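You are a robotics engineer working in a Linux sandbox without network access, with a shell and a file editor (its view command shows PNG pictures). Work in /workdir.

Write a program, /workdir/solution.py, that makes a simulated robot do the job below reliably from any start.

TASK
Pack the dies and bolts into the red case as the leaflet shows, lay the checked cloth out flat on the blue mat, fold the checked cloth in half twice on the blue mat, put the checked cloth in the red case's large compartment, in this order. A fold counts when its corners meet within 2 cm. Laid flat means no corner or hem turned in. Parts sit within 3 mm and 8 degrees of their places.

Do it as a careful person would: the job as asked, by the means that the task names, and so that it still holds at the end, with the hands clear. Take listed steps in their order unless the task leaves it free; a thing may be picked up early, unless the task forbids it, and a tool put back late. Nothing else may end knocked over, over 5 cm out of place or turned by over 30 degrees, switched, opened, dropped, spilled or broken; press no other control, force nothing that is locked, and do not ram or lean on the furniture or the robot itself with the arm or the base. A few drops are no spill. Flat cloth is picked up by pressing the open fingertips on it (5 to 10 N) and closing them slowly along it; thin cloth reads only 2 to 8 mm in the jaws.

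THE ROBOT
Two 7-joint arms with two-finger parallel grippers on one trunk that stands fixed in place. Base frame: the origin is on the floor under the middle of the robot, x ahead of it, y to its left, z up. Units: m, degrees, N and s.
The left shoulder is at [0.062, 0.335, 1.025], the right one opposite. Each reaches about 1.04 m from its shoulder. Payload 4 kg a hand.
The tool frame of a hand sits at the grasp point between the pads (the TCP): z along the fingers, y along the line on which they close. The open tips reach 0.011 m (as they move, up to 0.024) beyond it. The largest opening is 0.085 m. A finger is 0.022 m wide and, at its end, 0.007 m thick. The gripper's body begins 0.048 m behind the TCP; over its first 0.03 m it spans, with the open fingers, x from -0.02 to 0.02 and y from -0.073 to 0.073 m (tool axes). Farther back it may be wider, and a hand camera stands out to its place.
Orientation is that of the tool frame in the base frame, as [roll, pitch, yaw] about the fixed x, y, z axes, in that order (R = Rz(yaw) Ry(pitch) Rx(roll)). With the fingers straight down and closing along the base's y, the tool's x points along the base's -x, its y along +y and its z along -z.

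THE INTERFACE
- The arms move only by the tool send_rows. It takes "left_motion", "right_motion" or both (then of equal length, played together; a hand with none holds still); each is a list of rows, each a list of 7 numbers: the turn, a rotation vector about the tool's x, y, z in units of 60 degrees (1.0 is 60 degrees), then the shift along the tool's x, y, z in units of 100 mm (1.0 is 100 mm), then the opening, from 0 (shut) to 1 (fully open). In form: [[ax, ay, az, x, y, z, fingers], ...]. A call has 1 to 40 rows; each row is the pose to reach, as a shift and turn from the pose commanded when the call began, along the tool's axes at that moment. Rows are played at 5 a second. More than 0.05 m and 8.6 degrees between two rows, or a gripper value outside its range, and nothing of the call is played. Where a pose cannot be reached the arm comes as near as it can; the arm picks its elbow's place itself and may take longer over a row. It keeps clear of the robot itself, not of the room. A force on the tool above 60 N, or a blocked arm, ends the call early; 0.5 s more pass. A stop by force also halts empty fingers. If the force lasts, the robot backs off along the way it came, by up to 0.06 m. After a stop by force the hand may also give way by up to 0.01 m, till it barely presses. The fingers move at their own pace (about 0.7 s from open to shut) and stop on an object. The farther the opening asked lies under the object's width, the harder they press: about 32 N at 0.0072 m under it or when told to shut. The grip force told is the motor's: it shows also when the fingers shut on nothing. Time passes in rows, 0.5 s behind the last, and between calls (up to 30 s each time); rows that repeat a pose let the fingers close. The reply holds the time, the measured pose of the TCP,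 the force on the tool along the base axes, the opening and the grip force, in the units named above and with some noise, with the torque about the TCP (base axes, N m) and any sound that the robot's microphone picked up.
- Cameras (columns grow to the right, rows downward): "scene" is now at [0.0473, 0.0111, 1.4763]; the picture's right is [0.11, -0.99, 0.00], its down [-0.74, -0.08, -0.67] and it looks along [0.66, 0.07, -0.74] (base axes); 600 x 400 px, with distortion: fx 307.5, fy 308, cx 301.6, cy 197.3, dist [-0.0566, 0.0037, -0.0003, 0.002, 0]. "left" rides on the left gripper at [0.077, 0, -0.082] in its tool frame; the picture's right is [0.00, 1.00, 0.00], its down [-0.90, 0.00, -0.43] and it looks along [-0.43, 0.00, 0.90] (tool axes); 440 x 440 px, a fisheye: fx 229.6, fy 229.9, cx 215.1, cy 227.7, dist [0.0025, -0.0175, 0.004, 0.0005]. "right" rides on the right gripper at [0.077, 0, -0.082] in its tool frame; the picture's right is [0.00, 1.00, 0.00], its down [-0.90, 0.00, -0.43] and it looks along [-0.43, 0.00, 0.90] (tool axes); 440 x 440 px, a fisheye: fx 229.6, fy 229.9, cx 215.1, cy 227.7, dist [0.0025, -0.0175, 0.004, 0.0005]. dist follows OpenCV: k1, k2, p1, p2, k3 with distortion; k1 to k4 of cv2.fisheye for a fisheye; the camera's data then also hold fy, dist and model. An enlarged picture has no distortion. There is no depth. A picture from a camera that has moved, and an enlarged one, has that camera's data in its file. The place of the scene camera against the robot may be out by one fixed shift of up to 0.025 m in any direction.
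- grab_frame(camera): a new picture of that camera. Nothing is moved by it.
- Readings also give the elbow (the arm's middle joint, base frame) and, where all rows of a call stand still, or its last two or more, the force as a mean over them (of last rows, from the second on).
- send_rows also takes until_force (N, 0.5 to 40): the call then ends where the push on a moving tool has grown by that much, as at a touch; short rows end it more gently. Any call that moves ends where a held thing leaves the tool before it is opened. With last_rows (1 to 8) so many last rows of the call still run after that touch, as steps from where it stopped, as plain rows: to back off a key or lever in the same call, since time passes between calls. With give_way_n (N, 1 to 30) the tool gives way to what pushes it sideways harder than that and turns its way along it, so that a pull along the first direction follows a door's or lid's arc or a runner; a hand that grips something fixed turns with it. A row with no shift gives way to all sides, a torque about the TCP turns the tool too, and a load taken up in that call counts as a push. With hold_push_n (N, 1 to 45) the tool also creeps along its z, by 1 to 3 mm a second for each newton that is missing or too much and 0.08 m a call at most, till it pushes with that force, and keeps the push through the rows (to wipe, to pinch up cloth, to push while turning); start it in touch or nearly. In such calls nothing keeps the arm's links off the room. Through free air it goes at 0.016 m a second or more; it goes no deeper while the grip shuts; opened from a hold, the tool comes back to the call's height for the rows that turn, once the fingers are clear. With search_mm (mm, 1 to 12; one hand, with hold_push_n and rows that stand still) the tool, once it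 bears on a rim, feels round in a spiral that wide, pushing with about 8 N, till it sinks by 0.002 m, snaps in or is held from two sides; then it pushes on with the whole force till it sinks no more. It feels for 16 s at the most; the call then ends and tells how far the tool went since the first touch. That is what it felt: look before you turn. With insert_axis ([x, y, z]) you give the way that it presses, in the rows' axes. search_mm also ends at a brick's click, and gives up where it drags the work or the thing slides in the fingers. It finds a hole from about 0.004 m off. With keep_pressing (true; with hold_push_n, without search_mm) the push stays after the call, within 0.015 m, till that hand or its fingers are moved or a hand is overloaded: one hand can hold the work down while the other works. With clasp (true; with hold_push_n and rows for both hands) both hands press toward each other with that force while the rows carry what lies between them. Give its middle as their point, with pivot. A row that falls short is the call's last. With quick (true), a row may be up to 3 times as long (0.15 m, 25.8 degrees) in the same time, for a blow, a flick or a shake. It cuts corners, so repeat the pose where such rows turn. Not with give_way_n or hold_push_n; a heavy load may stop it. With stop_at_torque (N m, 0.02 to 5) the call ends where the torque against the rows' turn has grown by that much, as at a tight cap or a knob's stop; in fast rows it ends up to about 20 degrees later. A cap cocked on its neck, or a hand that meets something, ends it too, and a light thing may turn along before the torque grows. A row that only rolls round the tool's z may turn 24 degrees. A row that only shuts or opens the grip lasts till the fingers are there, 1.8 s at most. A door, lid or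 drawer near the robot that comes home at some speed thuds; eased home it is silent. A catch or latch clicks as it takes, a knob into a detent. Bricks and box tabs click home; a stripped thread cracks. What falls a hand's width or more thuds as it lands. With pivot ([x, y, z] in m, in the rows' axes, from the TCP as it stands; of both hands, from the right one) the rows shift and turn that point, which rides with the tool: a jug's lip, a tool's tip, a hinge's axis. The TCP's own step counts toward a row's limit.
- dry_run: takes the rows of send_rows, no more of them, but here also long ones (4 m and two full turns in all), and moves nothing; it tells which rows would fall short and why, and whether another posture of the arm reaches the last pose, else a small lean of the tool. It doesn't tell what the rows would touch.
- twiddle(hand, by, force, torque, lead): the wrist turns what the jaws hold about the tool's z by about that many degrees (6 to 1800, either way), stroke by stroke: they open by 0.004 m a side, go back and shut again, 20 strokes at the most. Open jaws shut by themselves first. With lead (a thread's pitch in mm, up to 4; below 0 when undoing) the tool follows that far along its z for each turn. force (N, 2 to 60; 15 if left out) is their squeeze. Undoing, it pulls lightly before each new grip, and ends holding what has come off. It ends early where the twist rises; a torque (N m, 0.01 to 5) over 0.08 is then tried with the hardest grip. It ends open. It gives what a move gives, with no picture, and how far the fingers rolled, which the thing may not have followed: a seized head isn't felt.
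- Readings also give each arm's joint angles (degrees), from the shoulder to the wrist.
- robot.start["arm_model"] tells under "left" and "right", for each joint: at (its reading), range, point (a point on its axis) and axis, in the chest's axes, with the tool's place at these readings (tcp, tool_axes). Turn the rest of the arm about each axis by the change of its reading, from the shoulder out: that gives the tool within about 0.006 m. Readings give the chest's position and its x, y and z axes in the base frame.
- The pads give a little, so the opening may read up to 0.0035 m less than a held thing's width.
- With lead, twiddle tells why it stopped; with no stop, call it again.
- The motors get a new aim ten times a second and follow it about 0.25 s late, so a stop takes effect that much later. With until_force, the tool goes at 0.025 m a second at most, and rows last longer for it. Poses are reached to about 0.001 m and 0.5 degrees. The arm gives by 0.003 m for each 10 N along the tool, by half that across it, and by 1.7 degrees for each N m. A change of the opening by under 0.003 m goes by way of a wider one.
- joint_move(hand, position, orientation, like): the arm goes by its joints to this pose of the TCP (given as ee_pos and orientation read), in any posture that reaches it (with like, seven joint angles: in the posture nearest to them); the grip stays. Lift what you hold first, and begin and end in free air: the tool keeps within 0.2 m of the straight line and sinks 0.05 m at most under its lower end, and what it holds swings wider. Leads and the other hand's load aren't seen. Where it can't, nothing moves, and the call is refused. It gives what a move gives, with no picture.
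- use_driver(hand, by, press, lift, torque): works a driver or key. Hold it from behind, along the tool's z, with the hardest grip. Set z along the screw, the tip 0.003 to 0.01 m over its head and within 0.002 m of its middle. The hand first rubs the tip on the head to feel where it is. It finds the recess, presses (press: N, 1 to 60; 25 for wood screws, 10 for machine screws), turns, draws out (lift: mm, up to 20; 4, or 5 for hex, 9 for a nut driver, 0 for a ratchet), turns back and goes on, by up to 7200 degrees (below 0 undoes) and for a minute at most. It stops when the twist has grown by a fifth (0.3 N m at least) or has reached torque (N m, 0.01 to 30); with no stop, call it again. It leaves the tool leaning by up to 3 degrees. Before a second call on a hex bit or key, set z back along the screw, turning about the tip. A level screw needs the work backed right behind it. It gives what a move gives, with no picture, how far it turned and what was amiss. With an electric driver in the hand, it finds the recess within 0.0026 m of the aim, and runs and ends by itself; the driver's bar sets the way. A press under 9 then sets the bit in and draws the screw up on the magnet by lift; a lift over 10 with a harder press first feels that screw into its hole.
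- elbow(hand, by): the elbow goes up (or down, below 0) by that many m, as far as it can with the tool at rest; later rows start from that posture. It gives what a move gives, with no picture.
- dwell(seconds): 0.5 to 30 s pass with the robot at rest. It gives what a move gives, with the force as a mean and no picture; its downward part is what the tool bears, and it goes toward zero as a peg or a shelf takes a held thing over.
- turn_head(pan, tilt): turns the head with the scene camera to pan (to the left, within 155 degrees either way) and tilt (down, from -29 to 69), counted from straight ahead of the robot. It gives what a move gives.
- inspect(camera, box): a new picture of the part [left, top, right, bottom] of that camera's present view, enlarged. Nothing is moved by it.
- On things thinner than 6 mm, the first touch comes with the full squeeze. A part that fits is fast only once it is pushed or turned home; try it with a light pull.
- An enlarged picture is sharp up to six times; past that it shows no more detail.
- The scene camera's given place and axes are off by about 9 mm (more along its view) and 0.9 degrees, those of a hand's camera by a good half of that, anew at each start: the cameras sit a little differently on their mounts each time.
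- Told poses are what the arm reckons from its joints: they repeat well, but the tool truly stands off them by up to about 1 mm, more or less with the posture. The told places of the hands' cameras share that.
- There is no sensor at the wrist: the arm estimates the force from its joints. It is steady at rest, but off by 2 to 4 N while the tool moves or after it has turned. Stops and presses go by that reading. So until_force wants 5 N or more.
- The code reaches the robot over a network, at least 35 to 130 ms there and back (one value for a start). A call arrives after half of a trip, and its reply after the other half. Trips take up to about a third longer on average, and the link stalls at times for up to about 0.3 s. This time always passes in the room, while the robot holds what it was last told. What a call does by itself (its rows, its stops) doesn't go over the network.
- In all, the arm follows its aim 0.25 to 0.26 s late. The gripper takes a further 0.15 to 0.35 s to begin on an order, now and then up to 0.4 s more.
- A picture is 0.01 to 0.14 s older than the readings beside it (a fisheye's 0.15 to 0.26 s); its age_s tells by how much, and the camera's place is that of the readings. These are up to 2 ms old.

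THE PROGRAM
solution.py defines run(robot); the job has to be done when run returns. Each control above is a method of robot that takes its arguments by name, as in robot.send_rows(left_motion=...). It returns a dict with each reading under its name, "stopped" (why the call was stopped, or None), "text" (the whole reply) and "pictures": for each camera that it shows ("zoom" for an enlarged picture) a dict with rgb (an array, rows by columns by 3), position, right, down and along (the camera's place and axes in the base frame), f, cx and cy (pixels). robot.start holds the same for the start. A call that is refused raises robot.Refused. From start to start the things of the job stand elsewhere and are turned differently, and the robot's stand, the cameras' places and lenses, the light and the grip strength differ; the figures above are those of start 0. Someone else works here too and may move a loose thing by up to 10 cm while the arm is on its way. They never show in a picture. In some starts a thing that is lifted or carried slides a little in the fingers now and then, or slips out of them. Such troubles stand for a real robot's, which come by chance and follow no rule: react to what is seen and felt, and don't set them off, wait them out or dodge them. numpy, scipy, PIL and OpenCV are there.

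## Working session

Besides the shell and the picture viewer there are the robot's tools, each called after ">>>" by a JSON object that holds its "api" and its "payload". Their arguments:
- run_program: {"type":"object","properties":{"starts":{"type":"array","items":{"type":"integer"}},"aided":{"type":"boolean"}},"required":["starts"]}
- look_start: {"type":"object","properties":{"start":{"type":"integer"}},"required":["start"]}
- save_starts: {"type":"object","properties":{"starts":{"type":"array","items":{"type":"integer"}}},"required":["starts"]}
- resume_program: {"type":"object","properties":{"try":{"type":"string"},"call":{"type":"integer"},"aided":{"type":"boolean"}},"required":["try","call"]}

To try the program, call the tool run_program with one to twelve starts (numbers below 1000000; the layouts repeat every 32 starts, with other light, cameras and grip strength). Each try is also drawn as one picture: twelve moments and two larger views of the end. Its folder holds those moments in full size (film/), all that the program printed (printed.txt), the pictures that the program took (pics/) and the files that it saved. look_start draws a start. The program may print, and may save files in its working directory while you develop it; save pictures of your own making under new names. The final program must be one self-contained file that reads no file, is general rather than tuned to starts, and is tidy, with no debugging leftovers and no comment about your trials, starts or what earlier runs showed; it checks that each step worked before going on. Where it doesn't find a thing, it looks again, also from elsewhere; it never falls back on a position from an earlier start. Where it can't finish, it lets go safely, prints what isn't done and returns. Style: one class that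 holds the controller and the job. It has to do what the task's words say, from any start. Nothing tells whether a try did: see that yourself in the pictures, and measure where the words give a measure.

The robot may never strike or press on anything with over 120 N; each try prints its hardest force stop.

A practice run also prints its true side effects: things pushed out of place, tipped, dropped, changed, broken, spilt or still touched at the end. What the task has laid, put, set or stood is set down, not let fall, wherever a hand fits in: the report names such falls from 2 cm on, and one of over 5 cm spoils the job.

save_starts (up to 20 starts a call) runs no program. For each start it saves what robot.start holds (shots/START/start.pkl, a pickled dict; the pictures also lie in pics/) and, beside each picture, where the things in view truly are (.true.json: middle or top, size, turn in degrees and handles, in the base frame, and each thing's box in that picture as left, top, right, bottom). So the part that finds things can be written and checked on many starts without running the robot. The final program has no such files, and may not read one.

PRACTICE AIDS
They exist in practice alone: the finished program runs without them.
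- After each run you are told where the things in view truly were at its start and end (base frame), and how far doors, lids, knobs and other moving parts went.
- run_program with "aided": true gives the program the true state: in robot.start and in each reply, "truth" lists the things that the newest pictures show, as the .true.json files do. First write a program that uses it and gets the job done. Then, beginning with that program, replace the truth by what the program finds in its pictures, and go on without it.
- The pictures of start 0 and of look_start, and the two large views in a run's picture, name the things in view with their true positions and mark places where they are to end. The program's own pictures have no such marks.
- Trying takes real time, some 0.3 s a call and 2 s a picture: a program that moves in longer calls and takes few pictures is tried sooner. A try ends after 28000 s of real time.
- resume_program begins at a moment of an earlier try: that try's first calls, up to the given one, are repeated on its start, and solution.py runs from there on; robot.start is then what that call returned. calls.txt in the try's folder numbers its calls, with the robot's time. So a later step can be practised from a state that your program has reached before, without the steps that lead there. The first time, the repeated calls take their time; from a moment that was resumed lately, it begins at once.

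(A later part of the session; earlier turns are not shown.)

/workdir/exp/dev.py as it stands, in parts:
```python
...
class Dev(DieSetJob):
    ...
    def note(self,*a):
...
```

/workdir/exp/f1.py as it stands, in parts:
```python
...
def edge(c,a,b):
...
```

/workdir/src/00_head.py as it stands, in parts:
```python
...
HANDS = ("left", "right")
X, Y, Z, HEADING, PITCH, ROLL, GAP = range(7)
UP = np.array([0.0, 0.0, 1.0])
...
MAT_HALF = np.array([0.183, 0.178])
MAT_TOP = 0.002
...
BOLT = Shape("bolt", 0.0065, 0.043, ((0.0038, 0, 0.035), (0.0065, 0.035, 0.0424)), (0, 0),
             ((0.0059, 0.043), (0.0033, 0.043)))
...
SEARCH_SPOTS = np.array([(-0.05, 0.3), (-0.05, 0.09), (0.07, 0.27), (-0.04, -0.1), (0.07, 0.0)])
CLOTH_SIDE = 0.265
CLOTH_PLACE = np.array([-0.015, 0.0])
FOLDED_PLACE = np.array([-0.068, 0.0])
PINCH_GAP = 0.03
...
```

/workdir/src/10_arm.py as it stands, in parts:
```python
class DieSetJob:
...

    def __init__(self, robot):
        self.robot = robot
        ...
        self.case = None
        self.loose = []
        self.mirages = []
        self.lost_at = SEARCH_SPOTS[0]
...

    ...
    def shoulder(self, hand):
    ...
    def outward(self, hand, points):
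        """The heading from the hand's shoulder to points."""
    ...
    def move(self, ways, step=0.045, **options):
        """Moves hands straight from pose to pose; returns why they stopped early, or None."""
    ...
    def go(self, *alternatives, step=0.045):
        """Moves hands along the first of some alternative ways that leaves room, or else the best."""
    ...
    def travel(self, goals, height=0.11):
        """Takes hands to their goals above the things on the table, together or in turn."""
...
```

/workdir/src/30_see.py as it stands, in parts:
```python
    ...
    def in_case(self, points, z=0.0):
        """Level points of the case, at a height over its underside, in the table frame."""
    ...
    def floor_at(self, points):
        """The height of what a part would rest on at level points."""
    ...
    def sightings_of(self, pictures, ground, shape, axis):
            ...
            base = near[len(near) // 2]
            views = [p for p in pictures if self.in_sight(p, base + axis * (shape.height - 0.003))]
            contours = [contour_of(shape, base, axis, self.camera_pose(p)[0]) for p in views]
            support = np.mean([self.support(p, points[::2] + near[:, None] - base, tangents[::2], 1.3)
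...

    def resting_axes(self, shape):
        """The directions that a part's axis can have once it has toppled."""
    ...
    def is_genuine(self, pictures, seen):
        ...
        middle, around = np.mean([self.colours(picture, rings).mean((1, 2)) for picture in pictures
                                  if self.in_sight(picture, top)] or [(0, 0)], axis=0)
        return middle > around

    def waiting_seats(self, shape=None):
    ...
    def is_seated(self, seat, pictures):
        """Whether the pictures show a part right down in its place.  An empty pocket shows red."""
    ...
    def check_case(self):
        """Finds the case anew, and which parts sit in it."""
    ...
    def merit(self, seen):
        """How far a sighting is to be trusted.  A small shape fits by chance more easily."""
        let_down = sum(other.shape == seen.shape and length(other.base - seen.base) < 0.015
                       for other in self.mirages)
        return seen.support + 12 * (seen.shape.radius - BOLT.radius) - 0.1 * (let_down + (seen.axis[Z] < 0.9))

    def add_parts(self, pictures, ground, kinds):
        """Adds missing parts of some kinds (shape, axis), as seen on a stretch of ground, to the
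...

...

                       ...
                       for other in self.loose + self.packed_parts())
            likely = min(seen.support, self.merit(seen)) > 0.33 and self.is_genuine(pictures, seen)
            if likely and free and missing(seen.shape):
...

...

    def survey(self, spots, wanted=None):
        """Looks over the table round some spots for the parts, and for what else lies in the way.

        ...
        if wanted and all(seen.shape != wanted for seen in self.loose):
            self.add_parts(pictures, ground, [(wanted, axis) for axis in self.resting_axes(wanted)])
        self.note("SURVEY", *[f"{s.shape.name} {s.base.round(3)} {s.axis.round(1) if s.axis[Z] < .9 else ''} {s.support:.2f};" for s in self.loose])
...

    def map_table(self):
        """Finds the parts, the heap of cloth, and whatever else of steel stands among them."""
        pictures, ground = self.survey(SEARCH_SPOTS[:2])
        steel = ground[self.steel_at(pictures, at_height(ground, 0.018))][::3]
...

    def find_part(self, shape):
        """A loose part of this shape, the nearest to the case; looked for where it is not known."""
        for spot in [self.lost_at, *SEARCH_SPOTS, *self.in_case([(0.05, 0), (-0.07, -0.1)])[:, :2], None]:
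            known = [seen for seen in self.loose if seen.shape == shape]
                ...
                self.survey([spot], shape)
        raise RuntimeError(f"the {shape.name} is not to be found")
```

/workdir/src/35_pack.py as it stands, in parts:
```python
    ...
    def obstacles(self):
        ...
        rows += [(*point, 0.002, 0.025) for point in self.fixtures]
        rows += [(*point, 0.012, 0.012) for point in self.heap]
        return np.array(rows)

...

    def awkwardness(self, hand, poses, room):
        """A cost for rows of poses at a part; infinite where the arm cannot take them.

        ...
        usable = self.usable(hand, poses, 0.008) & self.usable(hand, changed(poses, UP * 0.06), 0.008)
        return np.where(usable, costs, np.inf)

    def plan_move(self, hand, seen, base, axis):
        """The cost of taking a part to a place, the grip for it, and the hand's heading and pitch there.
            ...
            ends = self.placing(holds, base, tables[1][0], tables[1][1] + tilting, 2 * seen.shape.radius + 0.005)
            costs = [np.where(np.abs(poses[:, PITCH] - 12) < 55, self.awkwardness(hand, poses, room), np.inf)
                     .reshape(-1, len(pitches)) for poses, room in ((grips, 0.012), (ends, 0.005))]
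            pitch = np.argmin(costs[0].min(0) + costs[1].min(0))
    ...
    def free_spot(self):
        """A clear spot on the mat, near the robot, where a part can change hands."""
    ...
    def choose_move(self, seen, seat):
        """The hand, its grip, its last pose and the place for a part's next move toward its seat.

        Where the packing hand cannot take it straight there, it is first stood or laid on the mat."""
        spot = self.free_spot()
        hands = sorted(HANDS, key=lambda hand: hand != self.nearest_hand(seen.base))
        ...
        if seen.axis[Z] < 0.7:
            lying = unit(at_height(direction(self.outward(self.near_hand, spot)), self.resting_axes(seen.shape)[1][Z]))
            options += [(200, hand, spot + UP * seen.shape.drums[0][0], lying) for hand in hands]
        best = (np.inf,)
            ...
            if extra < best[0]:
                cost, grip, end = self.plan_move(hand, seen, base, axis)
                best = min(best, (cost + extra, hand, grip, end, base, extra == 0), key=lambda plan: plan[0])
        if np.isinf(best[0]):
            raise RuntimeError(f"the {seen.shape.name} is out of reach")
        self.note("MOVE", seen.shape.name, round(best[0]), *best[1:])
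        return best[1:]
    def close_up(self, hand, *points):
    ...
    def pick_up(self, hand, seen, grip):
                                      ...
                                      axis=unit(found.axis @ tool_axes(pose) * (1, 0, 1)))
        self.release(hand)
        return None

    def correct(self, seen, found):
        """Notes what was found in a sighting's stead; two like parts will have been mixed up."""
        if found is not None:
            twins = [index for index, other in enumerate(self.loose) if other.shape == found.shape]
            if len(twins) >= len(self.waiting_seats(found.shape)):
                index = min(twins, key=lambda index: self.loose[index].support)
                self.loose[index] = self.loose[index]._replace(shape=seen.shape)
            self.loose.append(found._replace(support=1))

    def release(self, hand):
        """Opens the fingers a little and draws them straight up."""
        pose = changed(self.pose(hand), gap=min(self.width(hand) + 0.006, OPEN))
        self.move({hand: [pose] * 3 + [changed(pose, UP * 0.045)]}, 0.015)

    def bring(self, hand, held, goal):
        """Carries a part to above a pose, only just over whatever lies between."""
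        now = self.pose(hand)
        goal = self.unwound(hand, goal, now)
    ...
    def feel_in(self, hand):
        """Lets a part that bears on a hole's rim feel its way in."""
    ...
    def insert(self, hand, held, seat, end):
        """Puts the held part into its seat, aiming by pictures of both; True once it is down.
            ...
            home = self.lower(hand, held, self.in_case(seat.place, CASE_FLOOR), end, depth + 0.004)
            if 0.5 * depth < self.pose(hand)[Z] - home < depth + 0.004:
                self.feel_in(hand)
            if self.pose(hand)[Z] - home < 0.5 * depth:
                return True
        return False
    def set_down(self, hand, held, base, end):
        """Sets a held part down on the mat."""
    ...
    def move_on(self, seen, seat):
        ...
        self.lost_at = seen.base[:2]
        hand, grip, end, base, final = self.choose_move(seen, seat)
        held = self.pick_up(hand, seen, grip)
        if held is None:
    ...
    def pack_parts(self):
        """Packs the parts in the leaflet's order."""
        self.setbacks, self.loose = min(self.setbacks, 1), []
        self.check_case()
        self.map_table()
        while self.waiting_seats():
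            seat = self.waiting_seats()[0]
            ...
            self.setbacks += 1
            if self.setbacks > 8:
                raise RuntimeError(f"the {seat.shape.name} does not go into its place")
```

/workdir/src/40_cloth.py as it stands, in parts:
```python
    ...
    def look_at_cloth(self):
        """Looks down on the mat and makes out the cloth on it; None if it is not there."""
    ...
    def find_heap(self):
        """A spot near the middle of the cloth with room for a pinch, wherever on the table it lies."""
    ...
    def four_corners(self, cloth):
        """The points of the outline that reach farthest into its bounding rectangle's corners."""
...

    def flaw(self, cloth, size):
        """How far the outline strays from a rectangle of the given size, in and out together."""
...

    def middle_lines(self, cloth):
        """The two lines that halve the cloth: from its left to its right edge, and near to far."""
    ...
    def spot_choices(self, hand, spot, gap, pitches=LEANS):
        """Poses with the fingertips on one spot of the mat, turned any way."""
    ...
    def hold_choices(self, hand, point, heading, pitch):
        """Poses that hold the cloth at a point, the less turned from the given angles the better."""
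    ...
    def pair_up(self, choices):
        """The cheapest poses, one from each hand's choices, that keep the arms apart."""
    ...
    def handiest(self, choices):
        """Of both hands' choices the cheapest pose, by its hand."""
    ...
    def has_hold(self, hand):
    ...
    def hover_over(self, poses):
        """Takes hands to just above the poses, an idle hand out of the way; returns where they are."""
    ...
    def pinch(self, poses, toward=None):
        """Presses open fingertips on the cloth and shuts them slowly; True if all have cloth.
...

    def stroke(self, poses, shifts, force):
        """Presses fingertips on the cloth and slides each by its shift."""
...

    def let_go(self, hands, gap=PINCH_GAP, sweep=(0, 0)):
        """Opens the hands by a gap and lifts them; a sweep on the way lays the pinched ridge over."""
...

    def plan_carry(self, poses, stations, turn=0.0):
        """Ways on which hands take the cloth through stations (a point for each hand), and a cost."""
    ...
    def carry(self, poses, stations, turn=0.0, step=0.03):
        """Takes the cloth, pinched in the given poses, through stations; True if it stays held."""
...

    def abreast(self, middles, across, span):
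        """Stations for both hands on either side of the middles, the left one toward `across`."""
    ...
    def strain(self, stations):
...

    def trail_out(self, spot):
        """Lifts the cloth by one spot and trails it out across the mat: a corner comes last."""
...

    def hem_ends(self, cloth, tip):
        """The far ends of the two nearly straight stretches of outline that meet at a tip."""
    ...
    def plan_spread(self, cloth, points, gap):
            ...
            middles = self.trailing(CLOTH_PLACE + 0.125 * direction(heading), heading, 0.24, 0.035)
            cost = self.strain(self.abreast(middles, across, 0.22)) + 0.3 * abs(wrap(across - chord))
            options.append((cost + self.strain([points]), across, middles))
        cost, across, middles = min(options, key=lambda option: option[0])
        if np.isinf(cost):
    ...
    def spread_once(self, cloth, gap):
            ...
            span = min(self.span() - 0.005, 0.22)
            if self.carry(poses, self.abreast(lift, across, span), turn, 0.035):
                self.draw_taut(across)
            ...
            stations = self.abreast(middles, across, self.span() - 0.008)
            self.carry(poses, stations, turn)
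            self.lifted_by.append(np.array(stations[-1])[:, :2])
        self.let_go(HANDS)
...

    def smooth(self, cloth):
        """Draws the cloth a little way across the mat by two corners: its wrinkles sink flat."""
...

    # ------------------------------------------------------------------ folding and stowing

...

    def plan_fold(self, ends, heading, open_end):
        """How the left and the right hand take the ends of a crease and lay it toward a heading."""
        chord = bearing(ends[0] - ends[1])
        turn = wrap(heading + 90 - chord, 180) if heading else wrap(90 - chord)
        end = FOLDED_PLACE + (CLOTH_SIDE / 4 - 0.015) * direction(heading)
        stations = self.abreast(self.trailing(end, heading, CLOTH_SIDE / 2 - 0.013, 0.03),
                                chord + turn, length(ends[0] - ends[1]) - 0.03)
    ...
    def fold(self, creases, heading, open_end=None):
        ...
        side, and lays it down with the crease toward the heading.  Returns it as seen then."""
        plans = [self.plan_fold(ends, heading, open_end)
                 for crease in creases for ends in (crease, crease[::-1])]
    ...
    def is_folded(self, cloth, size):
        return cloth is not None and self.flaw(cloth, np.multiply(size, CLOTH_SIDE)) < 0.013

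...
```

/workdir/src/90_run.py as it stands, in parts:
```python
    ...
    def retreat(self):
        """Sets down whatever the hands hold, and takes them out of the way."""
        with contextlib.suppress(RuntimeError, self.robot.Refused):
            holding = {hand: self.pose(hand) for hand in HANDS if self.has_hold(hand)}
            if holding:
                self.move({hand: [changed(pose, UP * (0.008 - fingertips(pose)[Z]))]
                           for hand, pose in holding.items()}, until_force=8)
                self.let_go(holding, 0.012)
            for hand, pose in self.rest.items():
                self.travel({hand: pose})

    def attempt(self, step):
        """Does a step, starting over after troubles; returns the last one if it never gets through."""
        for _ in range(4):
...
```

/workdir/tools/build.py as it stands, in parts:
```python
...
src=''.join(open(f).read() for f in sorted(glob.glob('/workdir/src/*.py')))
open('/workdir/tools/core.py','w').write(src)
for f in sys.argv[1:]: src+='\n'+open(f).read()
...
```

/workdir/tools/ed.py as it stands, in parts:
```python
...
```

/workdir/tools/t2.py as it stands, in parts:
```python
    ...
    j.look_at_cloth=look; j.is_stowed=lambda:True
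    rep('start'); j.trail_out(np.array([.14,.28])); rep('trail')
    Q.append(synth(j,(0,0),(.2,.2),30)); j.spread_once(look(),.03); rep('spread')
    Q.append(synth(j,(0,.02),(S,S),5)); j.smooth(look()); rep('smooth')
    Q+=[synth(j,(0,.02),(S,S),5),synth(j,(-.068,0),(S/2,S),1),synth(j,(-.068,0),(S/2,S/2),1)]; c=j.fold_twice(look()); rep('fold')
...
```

View /workdir/view/a.png

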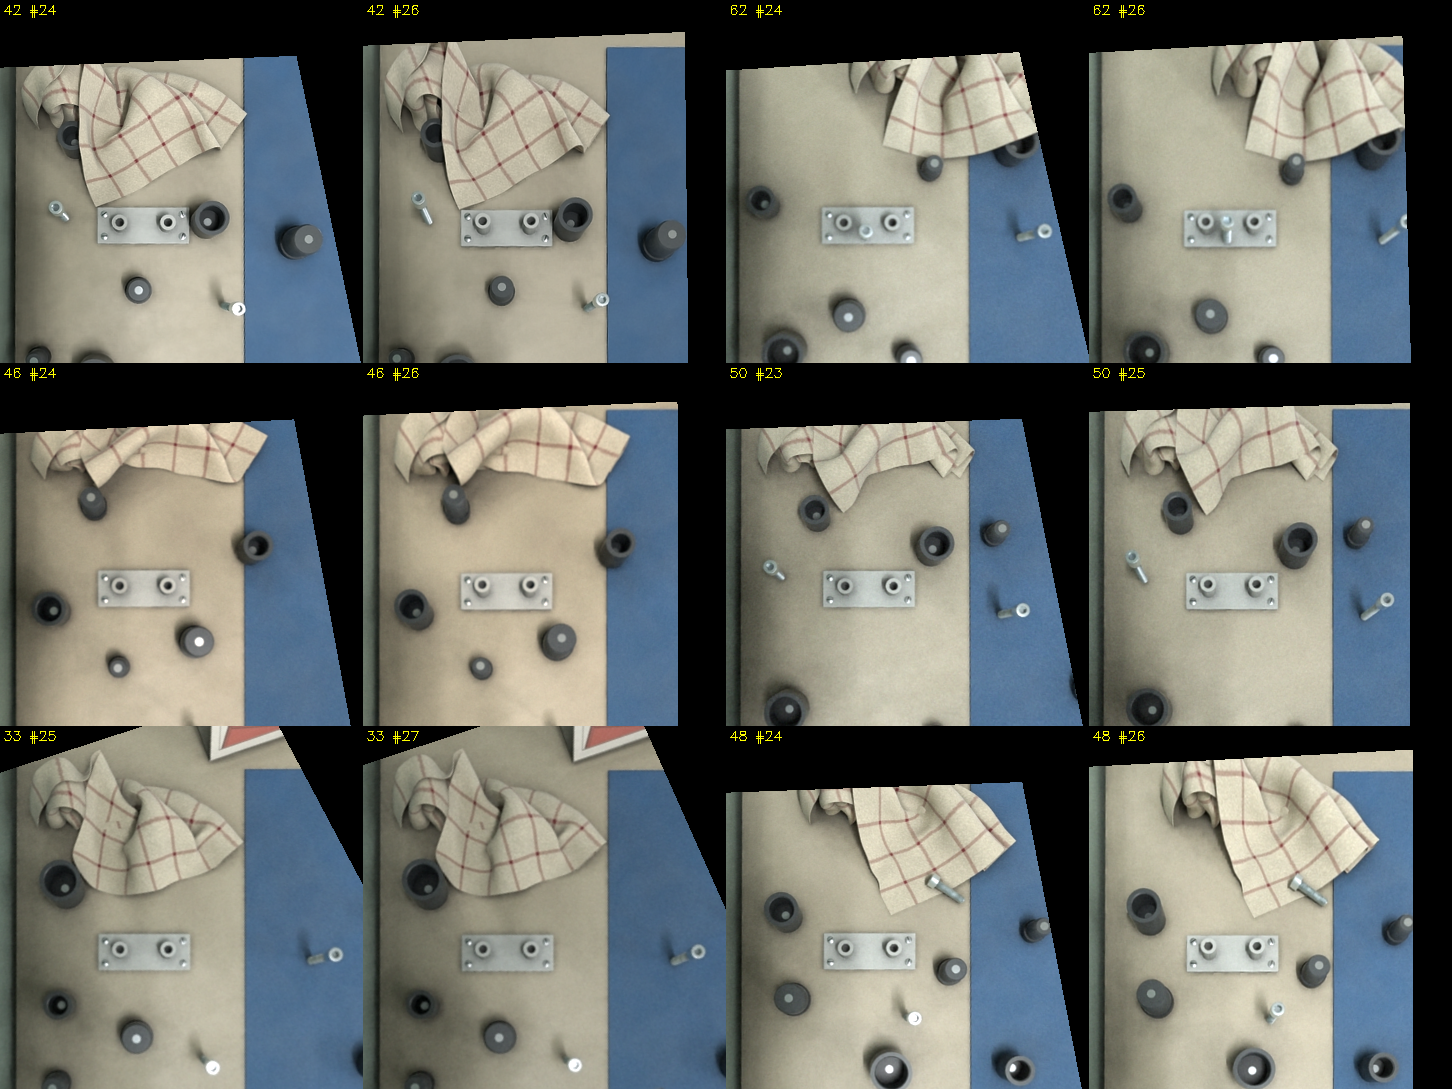

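```bash
cd /workdir/tools && cat > /tmp/e2.py <<'E'
import sys; sys.path.insert(0,'/workdir/tools')
from ed import *
P='src/35_pack.py'; S='src/30_see.py'; C='src/40_cloth.py'
rep(P,'def plan_move(self, hand, seen, base, axis):','def plan_move(self, hand, seen, base, axis, steepest):')
rep(P,'''            costs = [np.where(np.abs(poses[:, PITCH] - 12) < 55, self.awkwardness(hand, poses, room), np.inf)
                     .reshape(-1, len(pitches)) for poses, room in ((grips, 0.012), (ends, 0.005))]''',
'''            costs = [self.awkwardness(hand, *wishes).reshape(-1, len(pitches))
                     for wishes in ((grips, 0.012, 67), (ends, 0.005, steepest))]''')
rep(P,'def awkwardness(self, hand, poses, room):','def awkwardness(self, hand, poses, room, steepest):')
rep(P,'return np.where(usable, costs, np.inf)','return np.where(usable & (poses[:, PITCH] > -43) & (poses[:, PITCH] < steepest), costs, np.inf)')
rep(P,'''            lying = unit(at_height(direction(self.outward(self.near_hand, spot)), self.resting_axes(seen.shape)[1][Z]))
            options += [(200, hand, spot + UP * seen.shape.drums[0][0], lying) for hand in hands]''',
'''            lying = unit(at_height(direction([150, 210]), self.resting_axes(seen.shape)[1][Z]))
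            options += [(200, hand, spot + UP * seen.shape.drums[0][0], axis) for hand in hands for axis in lying]''')
rep(P,'self.plan_move(hand, seen, base, axis)','self.plan_move(hand, seen, base, axis, 67 if extra else 31)')
rep(P,'''        if np.isinf(best[0]):
            raise RuntimeError(f"the {seen.shape.name} is out of reach")
        self.note("MOVE", seen.shape.name, round(best[0]), *best[1:])''','''        self.note("MOVE" if best[1:] else "TROUBLE no plan", seen.shape.name, np.round(best[0]), *best[1:])''')
rep(P,'''        Where the packing hand cannot take it straight there, it is first stood or laid on the mat."""''','''        Where the packing hand cannot take it straight there, it is first stood or laid on the mat.
        The answer is empty where no hand gets at the part."""''')
rep(P,'''        hand, grip, end, base, final = self.choose_move(seen, seat)
''','''        if not (plan := self.choose_move(seen, seat)):
            self.mirages.append(seen)
            return
        hand, grip, end, base, final = plan
''')
rep(P,'''            if 0.5 * depth < self.pose(hand)[Z] - home < depth + 0.004:
                self.feel_in(hand)
            if self.pose(hand)[Z] - home < 0.5 * depth:
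                return True''','''            if 0.005 < self.pose(hand)[Z] - home < depth + 0.004:
                self.feel_in(hand)
            if self.pose(hand)[Z] - home < 0.005:
                if self.is_seated(seat, [self.close_up(hand, self.in_case(seat.place))]):
                    return True''')
rep(P,'''            self.release(hand)
            self.move({hand: [changed(self.pose(hand), gap=0.06)]})
            if self.is_seated(seat, [self.close_up(hand, self.in_case(seat.place))]):
                self.packed.append(seat)
                self.setbacks = -1
                return
        else:
            spot = self.free_spot()
            end[HEADING] = self.outward(hand, spot)
            self.set_down(hand, held, spot, end)
        self.check_case()
''','''            self.release(hand)
            self.packed.append(seat)
            self.setbacks = -1
        else:
            spot = self.free_spot()
            end[HEADING] = self.outward(hand, spot)
            self.set_down(hand, held, spot, end)
        if seat not in self.packed or not self.waiting_seats():
            self.check_case()

    def uncover(self):
        """Where the cloth hides or crowds a die, it is drawn aside along the mat's far edge."""
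        free = [seen for seen in self.loose if seen.shape != BOLT
                and (length(self.heap - seen.base[:2]) > seen.shape.radius + 0.008).all()]
        if len(free) < len(self.waiting_seats()) - len(self.waiting_seats(BOLT)):
            spot = self.find_heap()
            if spot[Y] > MAT_HALF[Y] / 2:
                self.trail_out(spot, np.array([0.11, -0.1]), -90)
            self.map_table()
''')
rep(P,'''        self.setbacks, self.loose = min(self.setbacks, 1), []
        self.check_case()
        self.map_table()
''','''        self.setbacks = min(self.setbacks, 1)
        self.check_case()
        self.map_table()
        self.uncover()
''')
rep(P,'self.setbacks > 8','self.setbacks > 10')
rep(P,'(*point, 0.012, 0.012) for point in self.heap','(*point, 0.012, 0.02) for point in self.heap')
rep(S,'''        pictures, ground = self.survey(SEARCH_SPOTS[:2])''','''        self.loose = []
        pictures, ground = self.survey(SEARCH_SPOTS[:3])''')
rep(S,'''            views = [p for p in pictures if self.in_sight(p, base + axis * (shape.height - 0.003))]
''','''            around = base + axis * (shape.height - 0.003) + at_height(level_grid((0, 0), 0.03, 0.03), 0)
            shares = np.array([self.in_sight(picture, around).mean() for picture in pictures])
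            views = [p for p, share in zip(pictures, shares) if share >= np.sort(shares)[-2]]
''')
rep(S,'''        """How far a sighting is to be trusted.  A small shape fits by chance more easily."""''','''        """How far a sighting is to be trusted.  A small shape fits by chance more easily, and so
        does a toppled one among the edges of the case."""''')
rep(S,'''        return seen.support + 12 * (seen.shape.radius - BOLT.radius) - 0.1 * (let_down + (seen.axis[Z] < 0.9))''','''        doubtful = seen.axis[Z] < 0.9 and self.floor_at(seen.base[:2]) > MAT_TOP
        return seen.support + 12 * (seen.shape.radius - BOLT.radius) - 0.1 * (let_down + doubtful)''')
rep(S,'def add_parts(self, pictures, ground, kinds):','def add_parts(self, pictures, ground, kinds, least=0.33):')
rep(S,'min(seen.support, self.merit(seen)) > 0.33','min(seen.support, self.merit(seen)) > least')
rep(S,'def survey(self, spots, wanted=None):','def survey(self, spots, wanted=None, least=0.33):')
rep(S,'[(wanted, axis) for axis in self.resting_axes(wanted)])','[(wanted, axis) for axis in self.resting_axes(wanted)], least)')
sub(S,'        for spot in [self.lost_at, *SEARCH_SPOTS,','        raise RuntimeError(f"the {shape.name} is not to be found")','''        spots = [self.lost_at, *SEARCH_SPOTS, *self.in_case([(0.05, 0), (-0.07, -0.1)])[:, :2]]
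        for least, spot in [*itertools.product((0.33, 0.24), spots), (None, None)]:
            known = [seen for seen in self.loose if seen.shape == shape]
            if known:
                return min(known, key=lambda seen: length(seen.base[:2] - self.case[:2]))
            if least:
                self.survey([spot], shape, least)
''')
sub(C,'    def trail_out(self, spot):','    def hem_ends','''    def trail_out(self, spot, end=None, heading=None):
        """Lifts the cloth by one spot and trails it out, across the mat unless told otherwise.
        A corner comes last."""
        poses = self.handiest({hand: self.spot_choices(hand, spot, 0.04) for hand in HANDS})
        hand, = poses
        if end is None:
            heading = 180 + 45 * np.sign(self.shoulder(hand)[Y])
            end = 0.13 * direction(heading)
        if self.pinch(poses):
            points = at_height(0.9 * spot, 0.25), *self.trailing(end, heading, 0.28, 0.06)
            self.carry(poses, [[point] for point in points],
                       wrap(self.outward(hand, np.zeros(2)) - poses[hand][HEADING]), 0.035)
        self.let_go([hand])

''')
sub('src/90_run.py','        with contextlib.suppress(RuntimeError, self.robot.Refused):','    def attempt','''        holding = {hand: self.pose(hand) for hand in HANDS if self.has_hold(hand)}
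        if holding:
            self.move({hand: [changed(pose, UP * (0.008 - fingertips(pose)[Z]))]
                       for hand, pose in holding.items()}, until_force=8)
            self.let_go(holding, 0.012)
        for hand in HANDS * 2:
            with contextlib.suppress(RuntimeError):
                self.travel({hand: self.rest[hand]})

''')
E
python3 /tmp/e2.py; cd /workdir; python3 tools/build.py; cd tools; (python3 t14.py 030 2>&1 | cut -c1-250) & (python3 t9.py 0 1 3 24 10 2>&1 | cut -c1-500); wait
```

```text
0 r30,39>71(48,4) | l24,48>-30(14,45) r24,32>7(48,7) | l30,40>-60(12,50) r24,32>2(45,6) | l24,5>-30(50,47) r24,32>-2(50,4) | r24,40>8(50,5) | l24,-5>-30(13,50) r24,32>3(50,8) | r30,49>5(28,10) | l42,59>-75(50,50) r24,32>10(50,11) | 12
1 l30,89>-53(30,4) | l24,-101>-27(50,5) | l30,66>-30(43,4) | l24,-50>-42(50,6) | l30,127>-60(50,6) | l24,94>-48(30,6) | l24,-55>-45(50,10) | l24,-67>-41(50,12) | 5
3 r24,31>-43(21,4) | r30,141>-34(39,4) | r24,0>19(44,5) | r24,38>-28(50,5) | r24,12>-34(50,6) | r24,42>-42(16,7) | r24,36>22(22,8) | r24,59>-31(28,12) | 5
24 l24,60>-38(14,50) r30,52>63(50,3) | l24,-4>-8(50,50) r24,37>14(50,6) | r24,41>10(50,6) | l24,31>-8(39,50) r24,37>-9(50,4) | l24,5>-38(23,50) r24,37>16(50,5) | l24,-20>-38(37,50) r24,37>11(50,8) | l24,16>-23(12,50) r24,37>13(50,9) | l24,51>-23(50,50) r24,37>17(50,11) | 17
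10 l24,22>-30(33,50) r24,32>-33(50,3) | l24,-64>-30(16,50) r24,32>7(50,7) | l24,37>-30(24,50) r24,32>2(50,6) | l42,74>-75(49,50) r24,32>-2(50,4) | l24,-27>-30(23,50) r24,32>8(50,5) | r24,40>3(38,8) | r24,48>5(50,9) | l24,23>-30(27,50) r24,32>10(50,11) | 13
32 69 57 73 57 72 58 58 58 7s
33 69 56 65 58 70 62 56 63 6s
35 61 53 67 62 67 60 51 49 9s
36 67 58 64 60 75 63 63 60 7s
37 61 47 64 48 69 59 50 52 9s
39 67 52 71 54 73 59 58 56 8s
42 MISS(small socket die,[0.07 0.36],0) 61 70 63 73 63 57 60 6s
46 59 61 70 52 74 60 63 55 6s
48 70 35!bolt 70 59 68 61 57 MISS(bolt,[0.05 0.21],83) 7s
50 64 57 70 59 72 60 66 57 7s
56 74 58 69 56 75 61 61 60 6s
62 61 51 MISS(medium socket die,[0.06 0.14],0) 59 70 59 43 62 5s
```

```bash
cd /workdir/tools && python3 - <<'E'
from ed import *
rep('src/90_run.py','''        for hand in HANDS * 2:
            with contextlib.suppress(RuntimeError):
                self.travel({hand: self.rest[hand]})''','''        for hand in [*self.rest] * 2:
            with contextlib.suppress(RuntimeError, self.robot.Refused):
                self.travel({hand: self.rest[hand]})''')
from t14 import *
s,P,T=first_survey('/workdir/runs/030_start48')
sh,c,_=T[1]; print(sh.name,c)
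g=level_grid(c[:2].round(3),.01,.002).reshape(-1,2)
F=s.sightings_of(P,g,sh,UP); print([(f.base,f.support,s.is_genuine(P,f)) for f in F])
t=c+UP*(sh.height/2-.003)
print([(s.in_sight(p,t),s.colours(p,t),blueness(s.colours(p,t))) for p in P])
mont([top(s,p,c[:2],.03,.0003,.022) for p in P],4,'/workdir/view/a.png',1)
E
```

```text
small spigot die [0.0059 0.1144 0.0131]
[(array([0.0049, 0.1134, 0.0032]), np.float64(0.6020736636622823), np.False_), (array([0.001, 0.113, 0.005]), np.float64(0.4783251712685096), np.False_), (array([0.0052, 0.117 , 0.004 ]), np.float64(0.38985358599242287), np.True_), (array([0.001, 0.117, 0.005]), np.float64(0.322909177057448), np.True_)]
[(np.True_, array([154.8628, 163.3301, 160.6055]), np.float64(0.017536583380048217)), (np.True_, array([148.1197, 156.811 , 154.1988]), np.float64(0.019340477327259225)), (np.True_, array([165.6093, 173.7964, 169.2087]), np.float64(0.010378259713311492)), (np.True_, array([176.1485, 184.5029, 181.9533]), np.float64(0.015684444903798632))]
```

View /workdir/view/a.png

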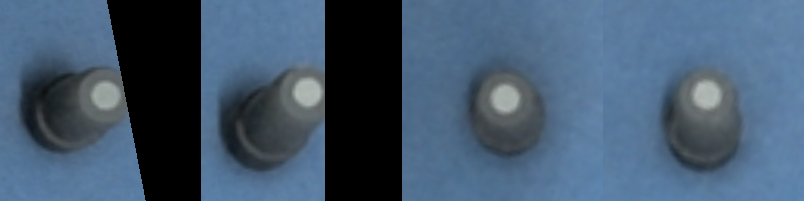

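```bash
cd /workdir/tools && cat > /tmp/e3.py <<'E'
import sys; sys.path.insert(0,'/workdir/tools')
from ed import *
S='src/30_see.py'; C='src/40_cloth.py'
rep(S,'if self.in_sight(picture, top)] or','if self.in_sight(picture, rings).all()] or')
sub(C,'    def flaw(self, cloth, size):','    def middle_lines','''    def flaws(self, cloth, size):
        """How far the cloth strays from a given size or from straight hems, near to far and across."""
        corners = self.four_corners(cloth)
        marks = length(cloth.outline - corners[:, None]).argmin(1)
        hems = np.split(np.roll(cloth.outline, -marks[0], axis=0), (marks[1:] - marks[0]) % len(cloth.outline))
        sides = np.roll(corners, -1, axis=0) - corners
        waves = [np.ptp(np.vstack([hem, corner]) @ turned(unit(side), 90))
                 for hem, corner, side in zip(hems, corners, sides)]
        misfits = np.abs(length(sides) - np.tile(size, 2) * CLOTH_SIDE)
        return np.maximum(np.roll(waves, 1), 0.7 * misfits).reshape(2, 2).max(0)

''')
sub(C,'    def stroke(self, poses, shifts, force):','    def let_go','''    def stroke(self, poses, shifts, force, run_ins=((0, 0),)):
        """Glides fingertips low over the cloth by their run-ins, presses, and slides them by their shifts."""
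        hover = self.hover_over({hand: changed(pose, -at_height(run_in, 0))
                                 for (hand, pose), run_in in zip(poses.items(), run_ins)})
        hover = {hand: changed(pose, at_height(run_in, 0)) for (hand, pose), run_in in zip(hover.items(), run_ins)}
        if np.any(run_ins):
            self.move({hand: [pose] for hand, pose in hover.items()}, 0.01)
        self.move({hand: [pose] * 4 + [changed(pose, at_height(shift, 0))]
                   for (hand, pose), shift in zip(hover.items(), shifts)}, 0.007, hold_push_n=force)
        self.move({hand: [changed(self.pose(hand), UP * 0.04)] for hand in poses})

''')
sub(C,'    def plan_carry(','    def abreast','''    def plan_carry(self, poses, stations, turn=0.0, leans=None):
        """Ways on which hands take the cloth through stations (a point for each hand), and a cost.

        The leans, if given, are level vectors: which way and how far the fingers slant at each station."""
        ways, worst = {hand: [] for hand in poses}, 0.0
        for index, station in enumerate(stations):
            choices = {}
            for (hand, pose), point in zip(poses.items(), station):
                heading = pose[HEADING] + turn
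                pitch = min(pose[PITCH], 24) if leans is None else leans[index] @ direction(heading)
                choices[hand] = self.hold_choices(hand, point, heading, pitch)
            chosen, cost = self.pair_up(choices)
            if chosen is None:
                return None, np.inf
            worst = max(worst, cost)
            for hand, pose in chosen.items():
                ways[hand].append(pose)
        return ways, worst

    def carry(self, poses, stations, turn=0.0, step=0.03, leans=None):
        """Takes the cloth, pinched in the given poses, through stations; True if it stays held."""
        ways, _ = self.plan_carry(poses, stations, turn, leans)
        if ways is None:
            raise RuntimeError("the arms cannot carry the cloth that way")
        self.note("CARRY", *[np.array(way)[:, 3:6].round().astype(int).tolist() for way in ways.values()])
        self.go(ways, step=step)
        return all(self.has_hold(hand) for hand in poses)

''')
rep(C,'''+ 0.3 * abs(wrap(across - chord))
            options.append((cost + self.strain([points]), across, middles))''','''+ 0.3 * abs(wrap(across - chord))
            backhand = 150 * (abs(heading) == 180 and cloth.area > 0.6 * CLOTH_SIDE ** 2)
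            options.append((cost + backhand + self.strain([points]), across, middles))''')
rep(C,'''            if self.carry(poses, self.abreast(lift, across, span), turn, 0.035):''','''            lean = self.LEAN * unit(middles[-1][:2] - middles[0][:2])
            if self.carry(poses, self.abreast(lift, across, span), turn, 0.035, np.outer((0.6, 1), lean)):''')
rep(C,'''            self.carry(poses, stations, turn)
''','''            self.carry(poses, stations, turn, 0.03, np.outer((1, 1, 1, 0.55, 0.45), lean))
''')
sub(C,'    def smooth(self, cloth):','    # ------------------------------------------------------------------ folding and stowing','''    def smooth(self, cloth, axis):
        """Draws the cloth across the mat by two corners: wrinkles sink, and what is tucked under
        rolls out behind.  It goes along the given axis, to the side that has more room."""
        corners = self.four_corners(cloth)
        middle = corners.mean(0)
        wish = np.eye(2)[axis] * np.sign(CLOTH_PLACE[axis] - middle[axis])
        hems = np.stack([corners, np.roll(corners, -1, axis=0)], axis=1)
        hem = hems[np.argmax(hems.mean(1) @ wish)]
        ahead = turned(unit(hem[0] - hem[1]), 90)
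        way = ahead * np.clip(CLOTH_PLACE @ wish + CLOTH_ROOM[axis] - (hem @ wish).max(), 0.015, 0.08)
        plans = []
        for ends in (hem, hem[::-1]):
            spots = ends + 0.018 * unit(middle - ends)
            poses, cost = self.pair_up({hand: self.spot_choices(hand, spot + way * (wish[X] > 0), 0.002)
                                        for hand, spot in zip(HANDS, spots)})
            plans.append((cost, poses, spots))
        cost, poses, spots = min(plans, key=lambda plan: plan[0])
        self.note("SMOOTH", cost, way)
        if poses:
            poses = {hand: changed(pose, at_height(-way * (wish[X] > 0), 0)) for hand, pose in poses.items()}
            self.stroke(poses, way + 0.007 * unit(spots - spots.mean(0)), 6, 0.03 * unit(spots - middle))

    def spread_cloth(self):
        """Lays the cloth out flat on the mat and returns it as seen."""
        gap, areas, smoothed = PINCH_GAP, [], np.zeros(2)
        for _ in range(45):
            cloth = self.look_at_cloth()
            if cloth is None or cloth.area < 0.014:
                self.trail_out(self.find_heap())
                continue
            flaws = self.flaws(cloth, (1, 1))
            areas.append(cloth.area / CLOTH_SIDE ** 2)
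            stalled = len(areas) > 2 and areas[-1] - areas[-3] < 0.25 * (1.01 - areas[-3])
            if flaws.max() < (0.011 if stalled else 0.007) and sum(tip.corner for tip in cloth.tips) >= 4:
                return cloth
            if areas[-1] > 0.8 and not stalled:
                axis = np.argmax(flaws * 0.6 ** (smoothed // 2) * (0.7, 1))
                self.smooth(cloth, axis)
                smoothed[axis] += 1
            else:
                gap = PINCH_GAP if self.spread_once(cloth, gap) else min(gap + 0.005, 0.045)
                areas, smoothed = [], np.zeros(2)
        raise RuntimeError("the cloth does not come to lie flat")

''')
rep('src/00_head.py','FOLDED_PLACE =','CLOTH_ROOM = np.array([0.155, 0.168])\nFOLDED_PLACE =')
rep(C,'self.flaw(cloth, np.multiply(size, CLOTH_SIDE)) < 0.013','self.flaws(cloth, size).max() < 0.013')
rep(C,'''    def plan_fold(self, ends, heading, open_end):
        """How the left and the right hand take the ends of a crease and lay it toward a heading."""''','''    def plan_fold(self, ends, place, heading, open_end):
        """How the left and the right hand take the ends of a crease and lay it toward a heading."""''')
rep(C,'''        end = FOLDED_PLACE + (CLOTH_SIDE / 4 - 0.015) * direction(heading)
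        stations = self.abreast(self.trailing(end, heading, CLOTH_SIDE / 2 - 0.013, 0.03),''','''        end = place + (CLOTH_SIDE / 4 - 0.015) * direction(heading)
        stations = self.abreast(self.trailing(end, heading, CLOTH_SIDE / 2 - 0.013, 0.07 if heading else 0.03),''')
rep(C,'''        plans = [self.plan_fold(ends, heading, open_end)''','''        place = FOLDED_PLACE + (0, -0.055 - 0.04 * (self.shoulder("left") - self.shoulder("right"))[X] if heading else 0)
        plans = [self.plan_fold(ends, place, heading, open_end)''')
rep('src/10_arm.py','''    def __init__(self, robot):''','''    LEAN = 54

    def __init__(self, robot):''')
rep('tools/t2.py',"""Q.append(synth(j,(0,.02),(S,S),5)); j.smooth(look()); rep('smooth')""","""j.note=lambda *a:print(*a) if a[0]!='CARRY' else 0
    for c,ax in(((0,.02),1),((0,-.02),1),((-.03,0),0),((0,0),0)): Q.append(synth(j,c,(S,S),5)); j.smooth(look(),ax); rep('smooth')""")
rep('tools/t2.py',"""rep('start'); j.trail_out""","""rep('start'); j.trail_out(np.array([.14,.28]),np.array([.11,-.1]),-90); rep('aside'); j.trail_out""")
E
python3 /tmp/e3.py; cd /workdir; python3 tools/build.py; cd tools; (python3 t2.py 0 1 2>&1 | cut -c1-230 >/tmp/o1) & (python3 t2.py 3 2>&1 | cut -c1-230 > /tmp/o2); wait; cat /tmp/o1 /tmp/o2
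```

```text
0 start room 0.049 arms 0.181 t 43 swings 2 short 0 cpu 0.0
CARRY [[-23, 24, 0], [-23, 36, 0], [-23, 24, 0], [-23, 24, 0], [-23, 24, 0], [-23, 24, 0]]
0 aside room 0.025 arms 0.351 t 59 swings 2 short 0 cpu 1.1
CARRY [[-23, 24, 0], [-23, 36, 0], [-23, 36, 0], [-23, 24, 0], [-23, 12, 0], [-23, 12, 0]]
0 trail room 0.052 arms 0.337 t 74 swings 2 short 0 cpu 2.0
PAIR 0.9291105213111757 144.28198286663326 90 [array([-0.1024,  0.024 ]), array([-0.03  , -0.1004])] [array([ 30.0166, -12.    ]), array([30.0166, 12.    ])]
CARRY [[1, 0, 0], [1, 24, 0]] [[1, 36, 0], [1, 60, 0]]
SPAN 0.2649999999999953 [0.002, 0.002]
CARRY [[1, 36, 0], [1, 36, 0], [1, 24, 0], [1, -24, 0], [1, -24, 0]] [[1, 48, 0], [1, 36, 0], [1, 24, 0], [1, -12, 0], [1, -24, 0]]
0 spread room 0.053 arms 0.011 t 99 swings 2 short 0 cpu 5.6
SMOOTH 28.800000000000004 [ 0.0041 -0.0453]
0 smooth room 0.052 arms -0.012 t 112 swings 2 short 0 cpu 7.2
SMOOTH 19.200000000000003 [-0.0041  0.0453]
0 smooth room 0.054 arms 0.004 t 127 swings 3 short 0 cpu 8.8
SMOOTH 28.800000000000004 [0.0273 0.0025]
0 smooth room 0.052 arms -0.001 t 141 swings 3 short 0 cpu 9.8
SMOOTH 19.200000000000003 [-0.0273 -0.0025]
0 smooth room 0.054 arms 0.079 t 153 swings 3 short 0 cpu 10.9
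FOLD 35.02727424352433 -5.172320845482773 [array([-0.0106,  0.137 ]), array([ 0.0106, -0.097 ])] [array([275.1723,  12.    ]), array([95.1723, 12.    ])]
FOLD 75.28159177549824 -1.1800766330449903 [array([-0.0157,  0.0011]), array([-0.1203, -0.0011])] [array([361.1801,  12.    ]), array([ 1.1801, 42.    ])]
0 fold room 0.045 arms 0.009 t 211 swings 3 short 0 cpu 18.0
0 stow room 0.051 arms 0.245 t 225 swings 3 short 0 cpu 18.5
0 end room 0.078 arms 0.547 t 232 swings 3 short 0 cpu 18.7
1 start room 0.076 arms 0.101 t 43 swings 3 short 0 cpu 0.0
CARRY [[-24, 12, 0], [-24, 12, 0], [-24, 12, 0], [-24, 12, 0], [-24, 12, 0], [-24, 12, 0]]
1 aside room 0.052 arms 0.469 t 58 swings 3 short 0 cpu 0.8
CARRY [[-24, 12, 0], [-24, 12, 0], [-24, 12, 0], [-24, 12, 0], [-24, 12, 0], [-24, 0, 0]]
1 trail room 0.052 arms 0.431 t 73 swings 3 short 0 cpu 1.7
PAIR 0.9291105213111757 199.20693181237766 0 [array([0.024 , 0.1024]), array([-0.1064,  0.028 ])] [array([-59.9834,  12.    ]), array([-14.9834,  36.    ])]
CARRY [[-86, -24, 0], [-86, -12, 0]] [[-41, -12, 48], [-41, 12, 36]]
SPAN 0.26495342938777994 [0.002, 0.002]
CARRY [[-86, 12, 0], [-86, 12, 0], [-86, -12, 0], [-86, -24, 0], [-86, -24, 0]] [[-41, 36, 0], [-41, 36, 0], [-41, 0, 24], [-41, -12, 36], [-41, -12, 36]]
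1 spread room 0.037 arms 0.027 t 100 swings 3 short 8 cpu 5.7
SMOOTH 24.0 [ 0.0041 -0.0453]
1 smooth room 0.011 arms 0.108 t 115 swings 3 short 8 cpu 6.8
SMOOTH 33.6 [-0.0041  0.0453]
1 smooth room 0.046 arms 0.043 t 129 swings 3 short 8 cpu 7.8
SMOOTH inf [0.0273 0.0025]
1 smooth room 0.129 arms 0.044 t 134 swings 3 short 8 cpu 8.4
SMOOTH 24.0 [-0.0273 -0.0025]
1 smooth room 0.053 arms 0.077 t 144 swings 3 short 8 cpu 9.3
FOLD 96.79193487977287 84.82767915451723 [array([0.117 , 0.0306]), array([-0.117 ,  0.0094])] [array([365.1723,  12.    ]), array([ 5.1723, 24.    ])]
FOLD 64.08509938192225 -1.1800766330449903 [array([-0.0157,  0.0011]), array([-0.1203, -0.0011])] [array([361.1801, -12.    ]), array([ 1.1801, 30.    ])]
1 fold room 0.041 arms 0.028 t 207 swings 3 short 8 cpu 16.8
1 stow room 0.051 arms 0.286 t 220 swings 3 short 8 cpu 17.2
1 end room 0.078 arms 0.295 t 229 swings 3 short 8 cpu 17.5
3 start room 0.078 arms 0.129 t 42 swings 2 short 0 cpu 0.0
CARRY [[31, 24, 0], [31, 24, 0], [31, 24, 0], [31, 12, 0], [31, 12, 0], [31, 12, 0]]
3 aside room 0.052 arms 0.334 t 58 swings 2 short 0 cpu 0.7
CARRY [[31, 24, 0], [31, 12, 0], [31, 12, 0], [31, 12, 0], [31, 12, 0], [31, 12, 0]]
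3 trail room 0.052 arms 0.313 t 75 swings 2 short 0 cpu 1.4
PAIR 0.9291105213111757 150.78307483690872 180 [array([-0.1024,  0.024 ]), array([-0.03  , -0.1004])] [array([30.0166, 30.    ]), array([ 30.0166, -12.    ])]
CARRY [[88, -24, -24], [88, -24, -36]] [[88, -24, 0], [88, -12, 0]]
SPAN 0.24594665749390496 [0.002, 0.002]
CARRY [[88, -24, -24], [88, -24, -24], [88, -24, -24], [88, -24, -24], [88, -24, -24]] [[88, 24, 0], [88, 12, 0], [88, 0, 0], [88, -24, 0], [88, -24, 0]]
3 spread room 0.044 arms 0.017 t 117 swings 3 short 84 cpu 4.5
SMOOTH 28.800000000000004 [ 0.0041 -0.0453]
3 smooth room -0.015 arms 0.025 t 144 swings 7 short 84 cpu 5.9
SMOOTH 19.200000000000003 [-0.0041  0.0453]
3 smooth room 0.028 arms 0.037 t 159 swings 7 short 87 cpu 7.3
SMOOTH inf [0.0273 0.0025]
3 smooth room 0.064 arms 0.092 t 165 swings 8 short 87 cpu 8.0
SMOOTH 19.200000000000003 [-0.0273 -0.0025]
3 smooth room 0.054 arms 0.073 t 181 swings 10 short 88 cpu 8.9
FOLD 98.7015137247175 -95.17232084548277 [array([-0.117 ,  0.0094]), array([0.117 , 0.0306])] [array([ 5.1723, 18.    ]), array([ 5.1723, 12.    ])]
FOLD 48.82266939086637 -1.1800766330450188 [array([-0.1203, -0.0011]), array([-0.0157,  0.0011])] [array([ 1.1801, 30.    ]), array([  1.1801, -12.    ])]
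3 fold room 0.041 arms 0.035 t 243 swings 10 short 88 cpu 14.6
3 stow room 0.051 arms 0.342 t 256 swings 10 short 88 cpu 14.9
3 end room 0.078 arms 0.418 t 263 swings 10 short 88 cpu 15.1
```

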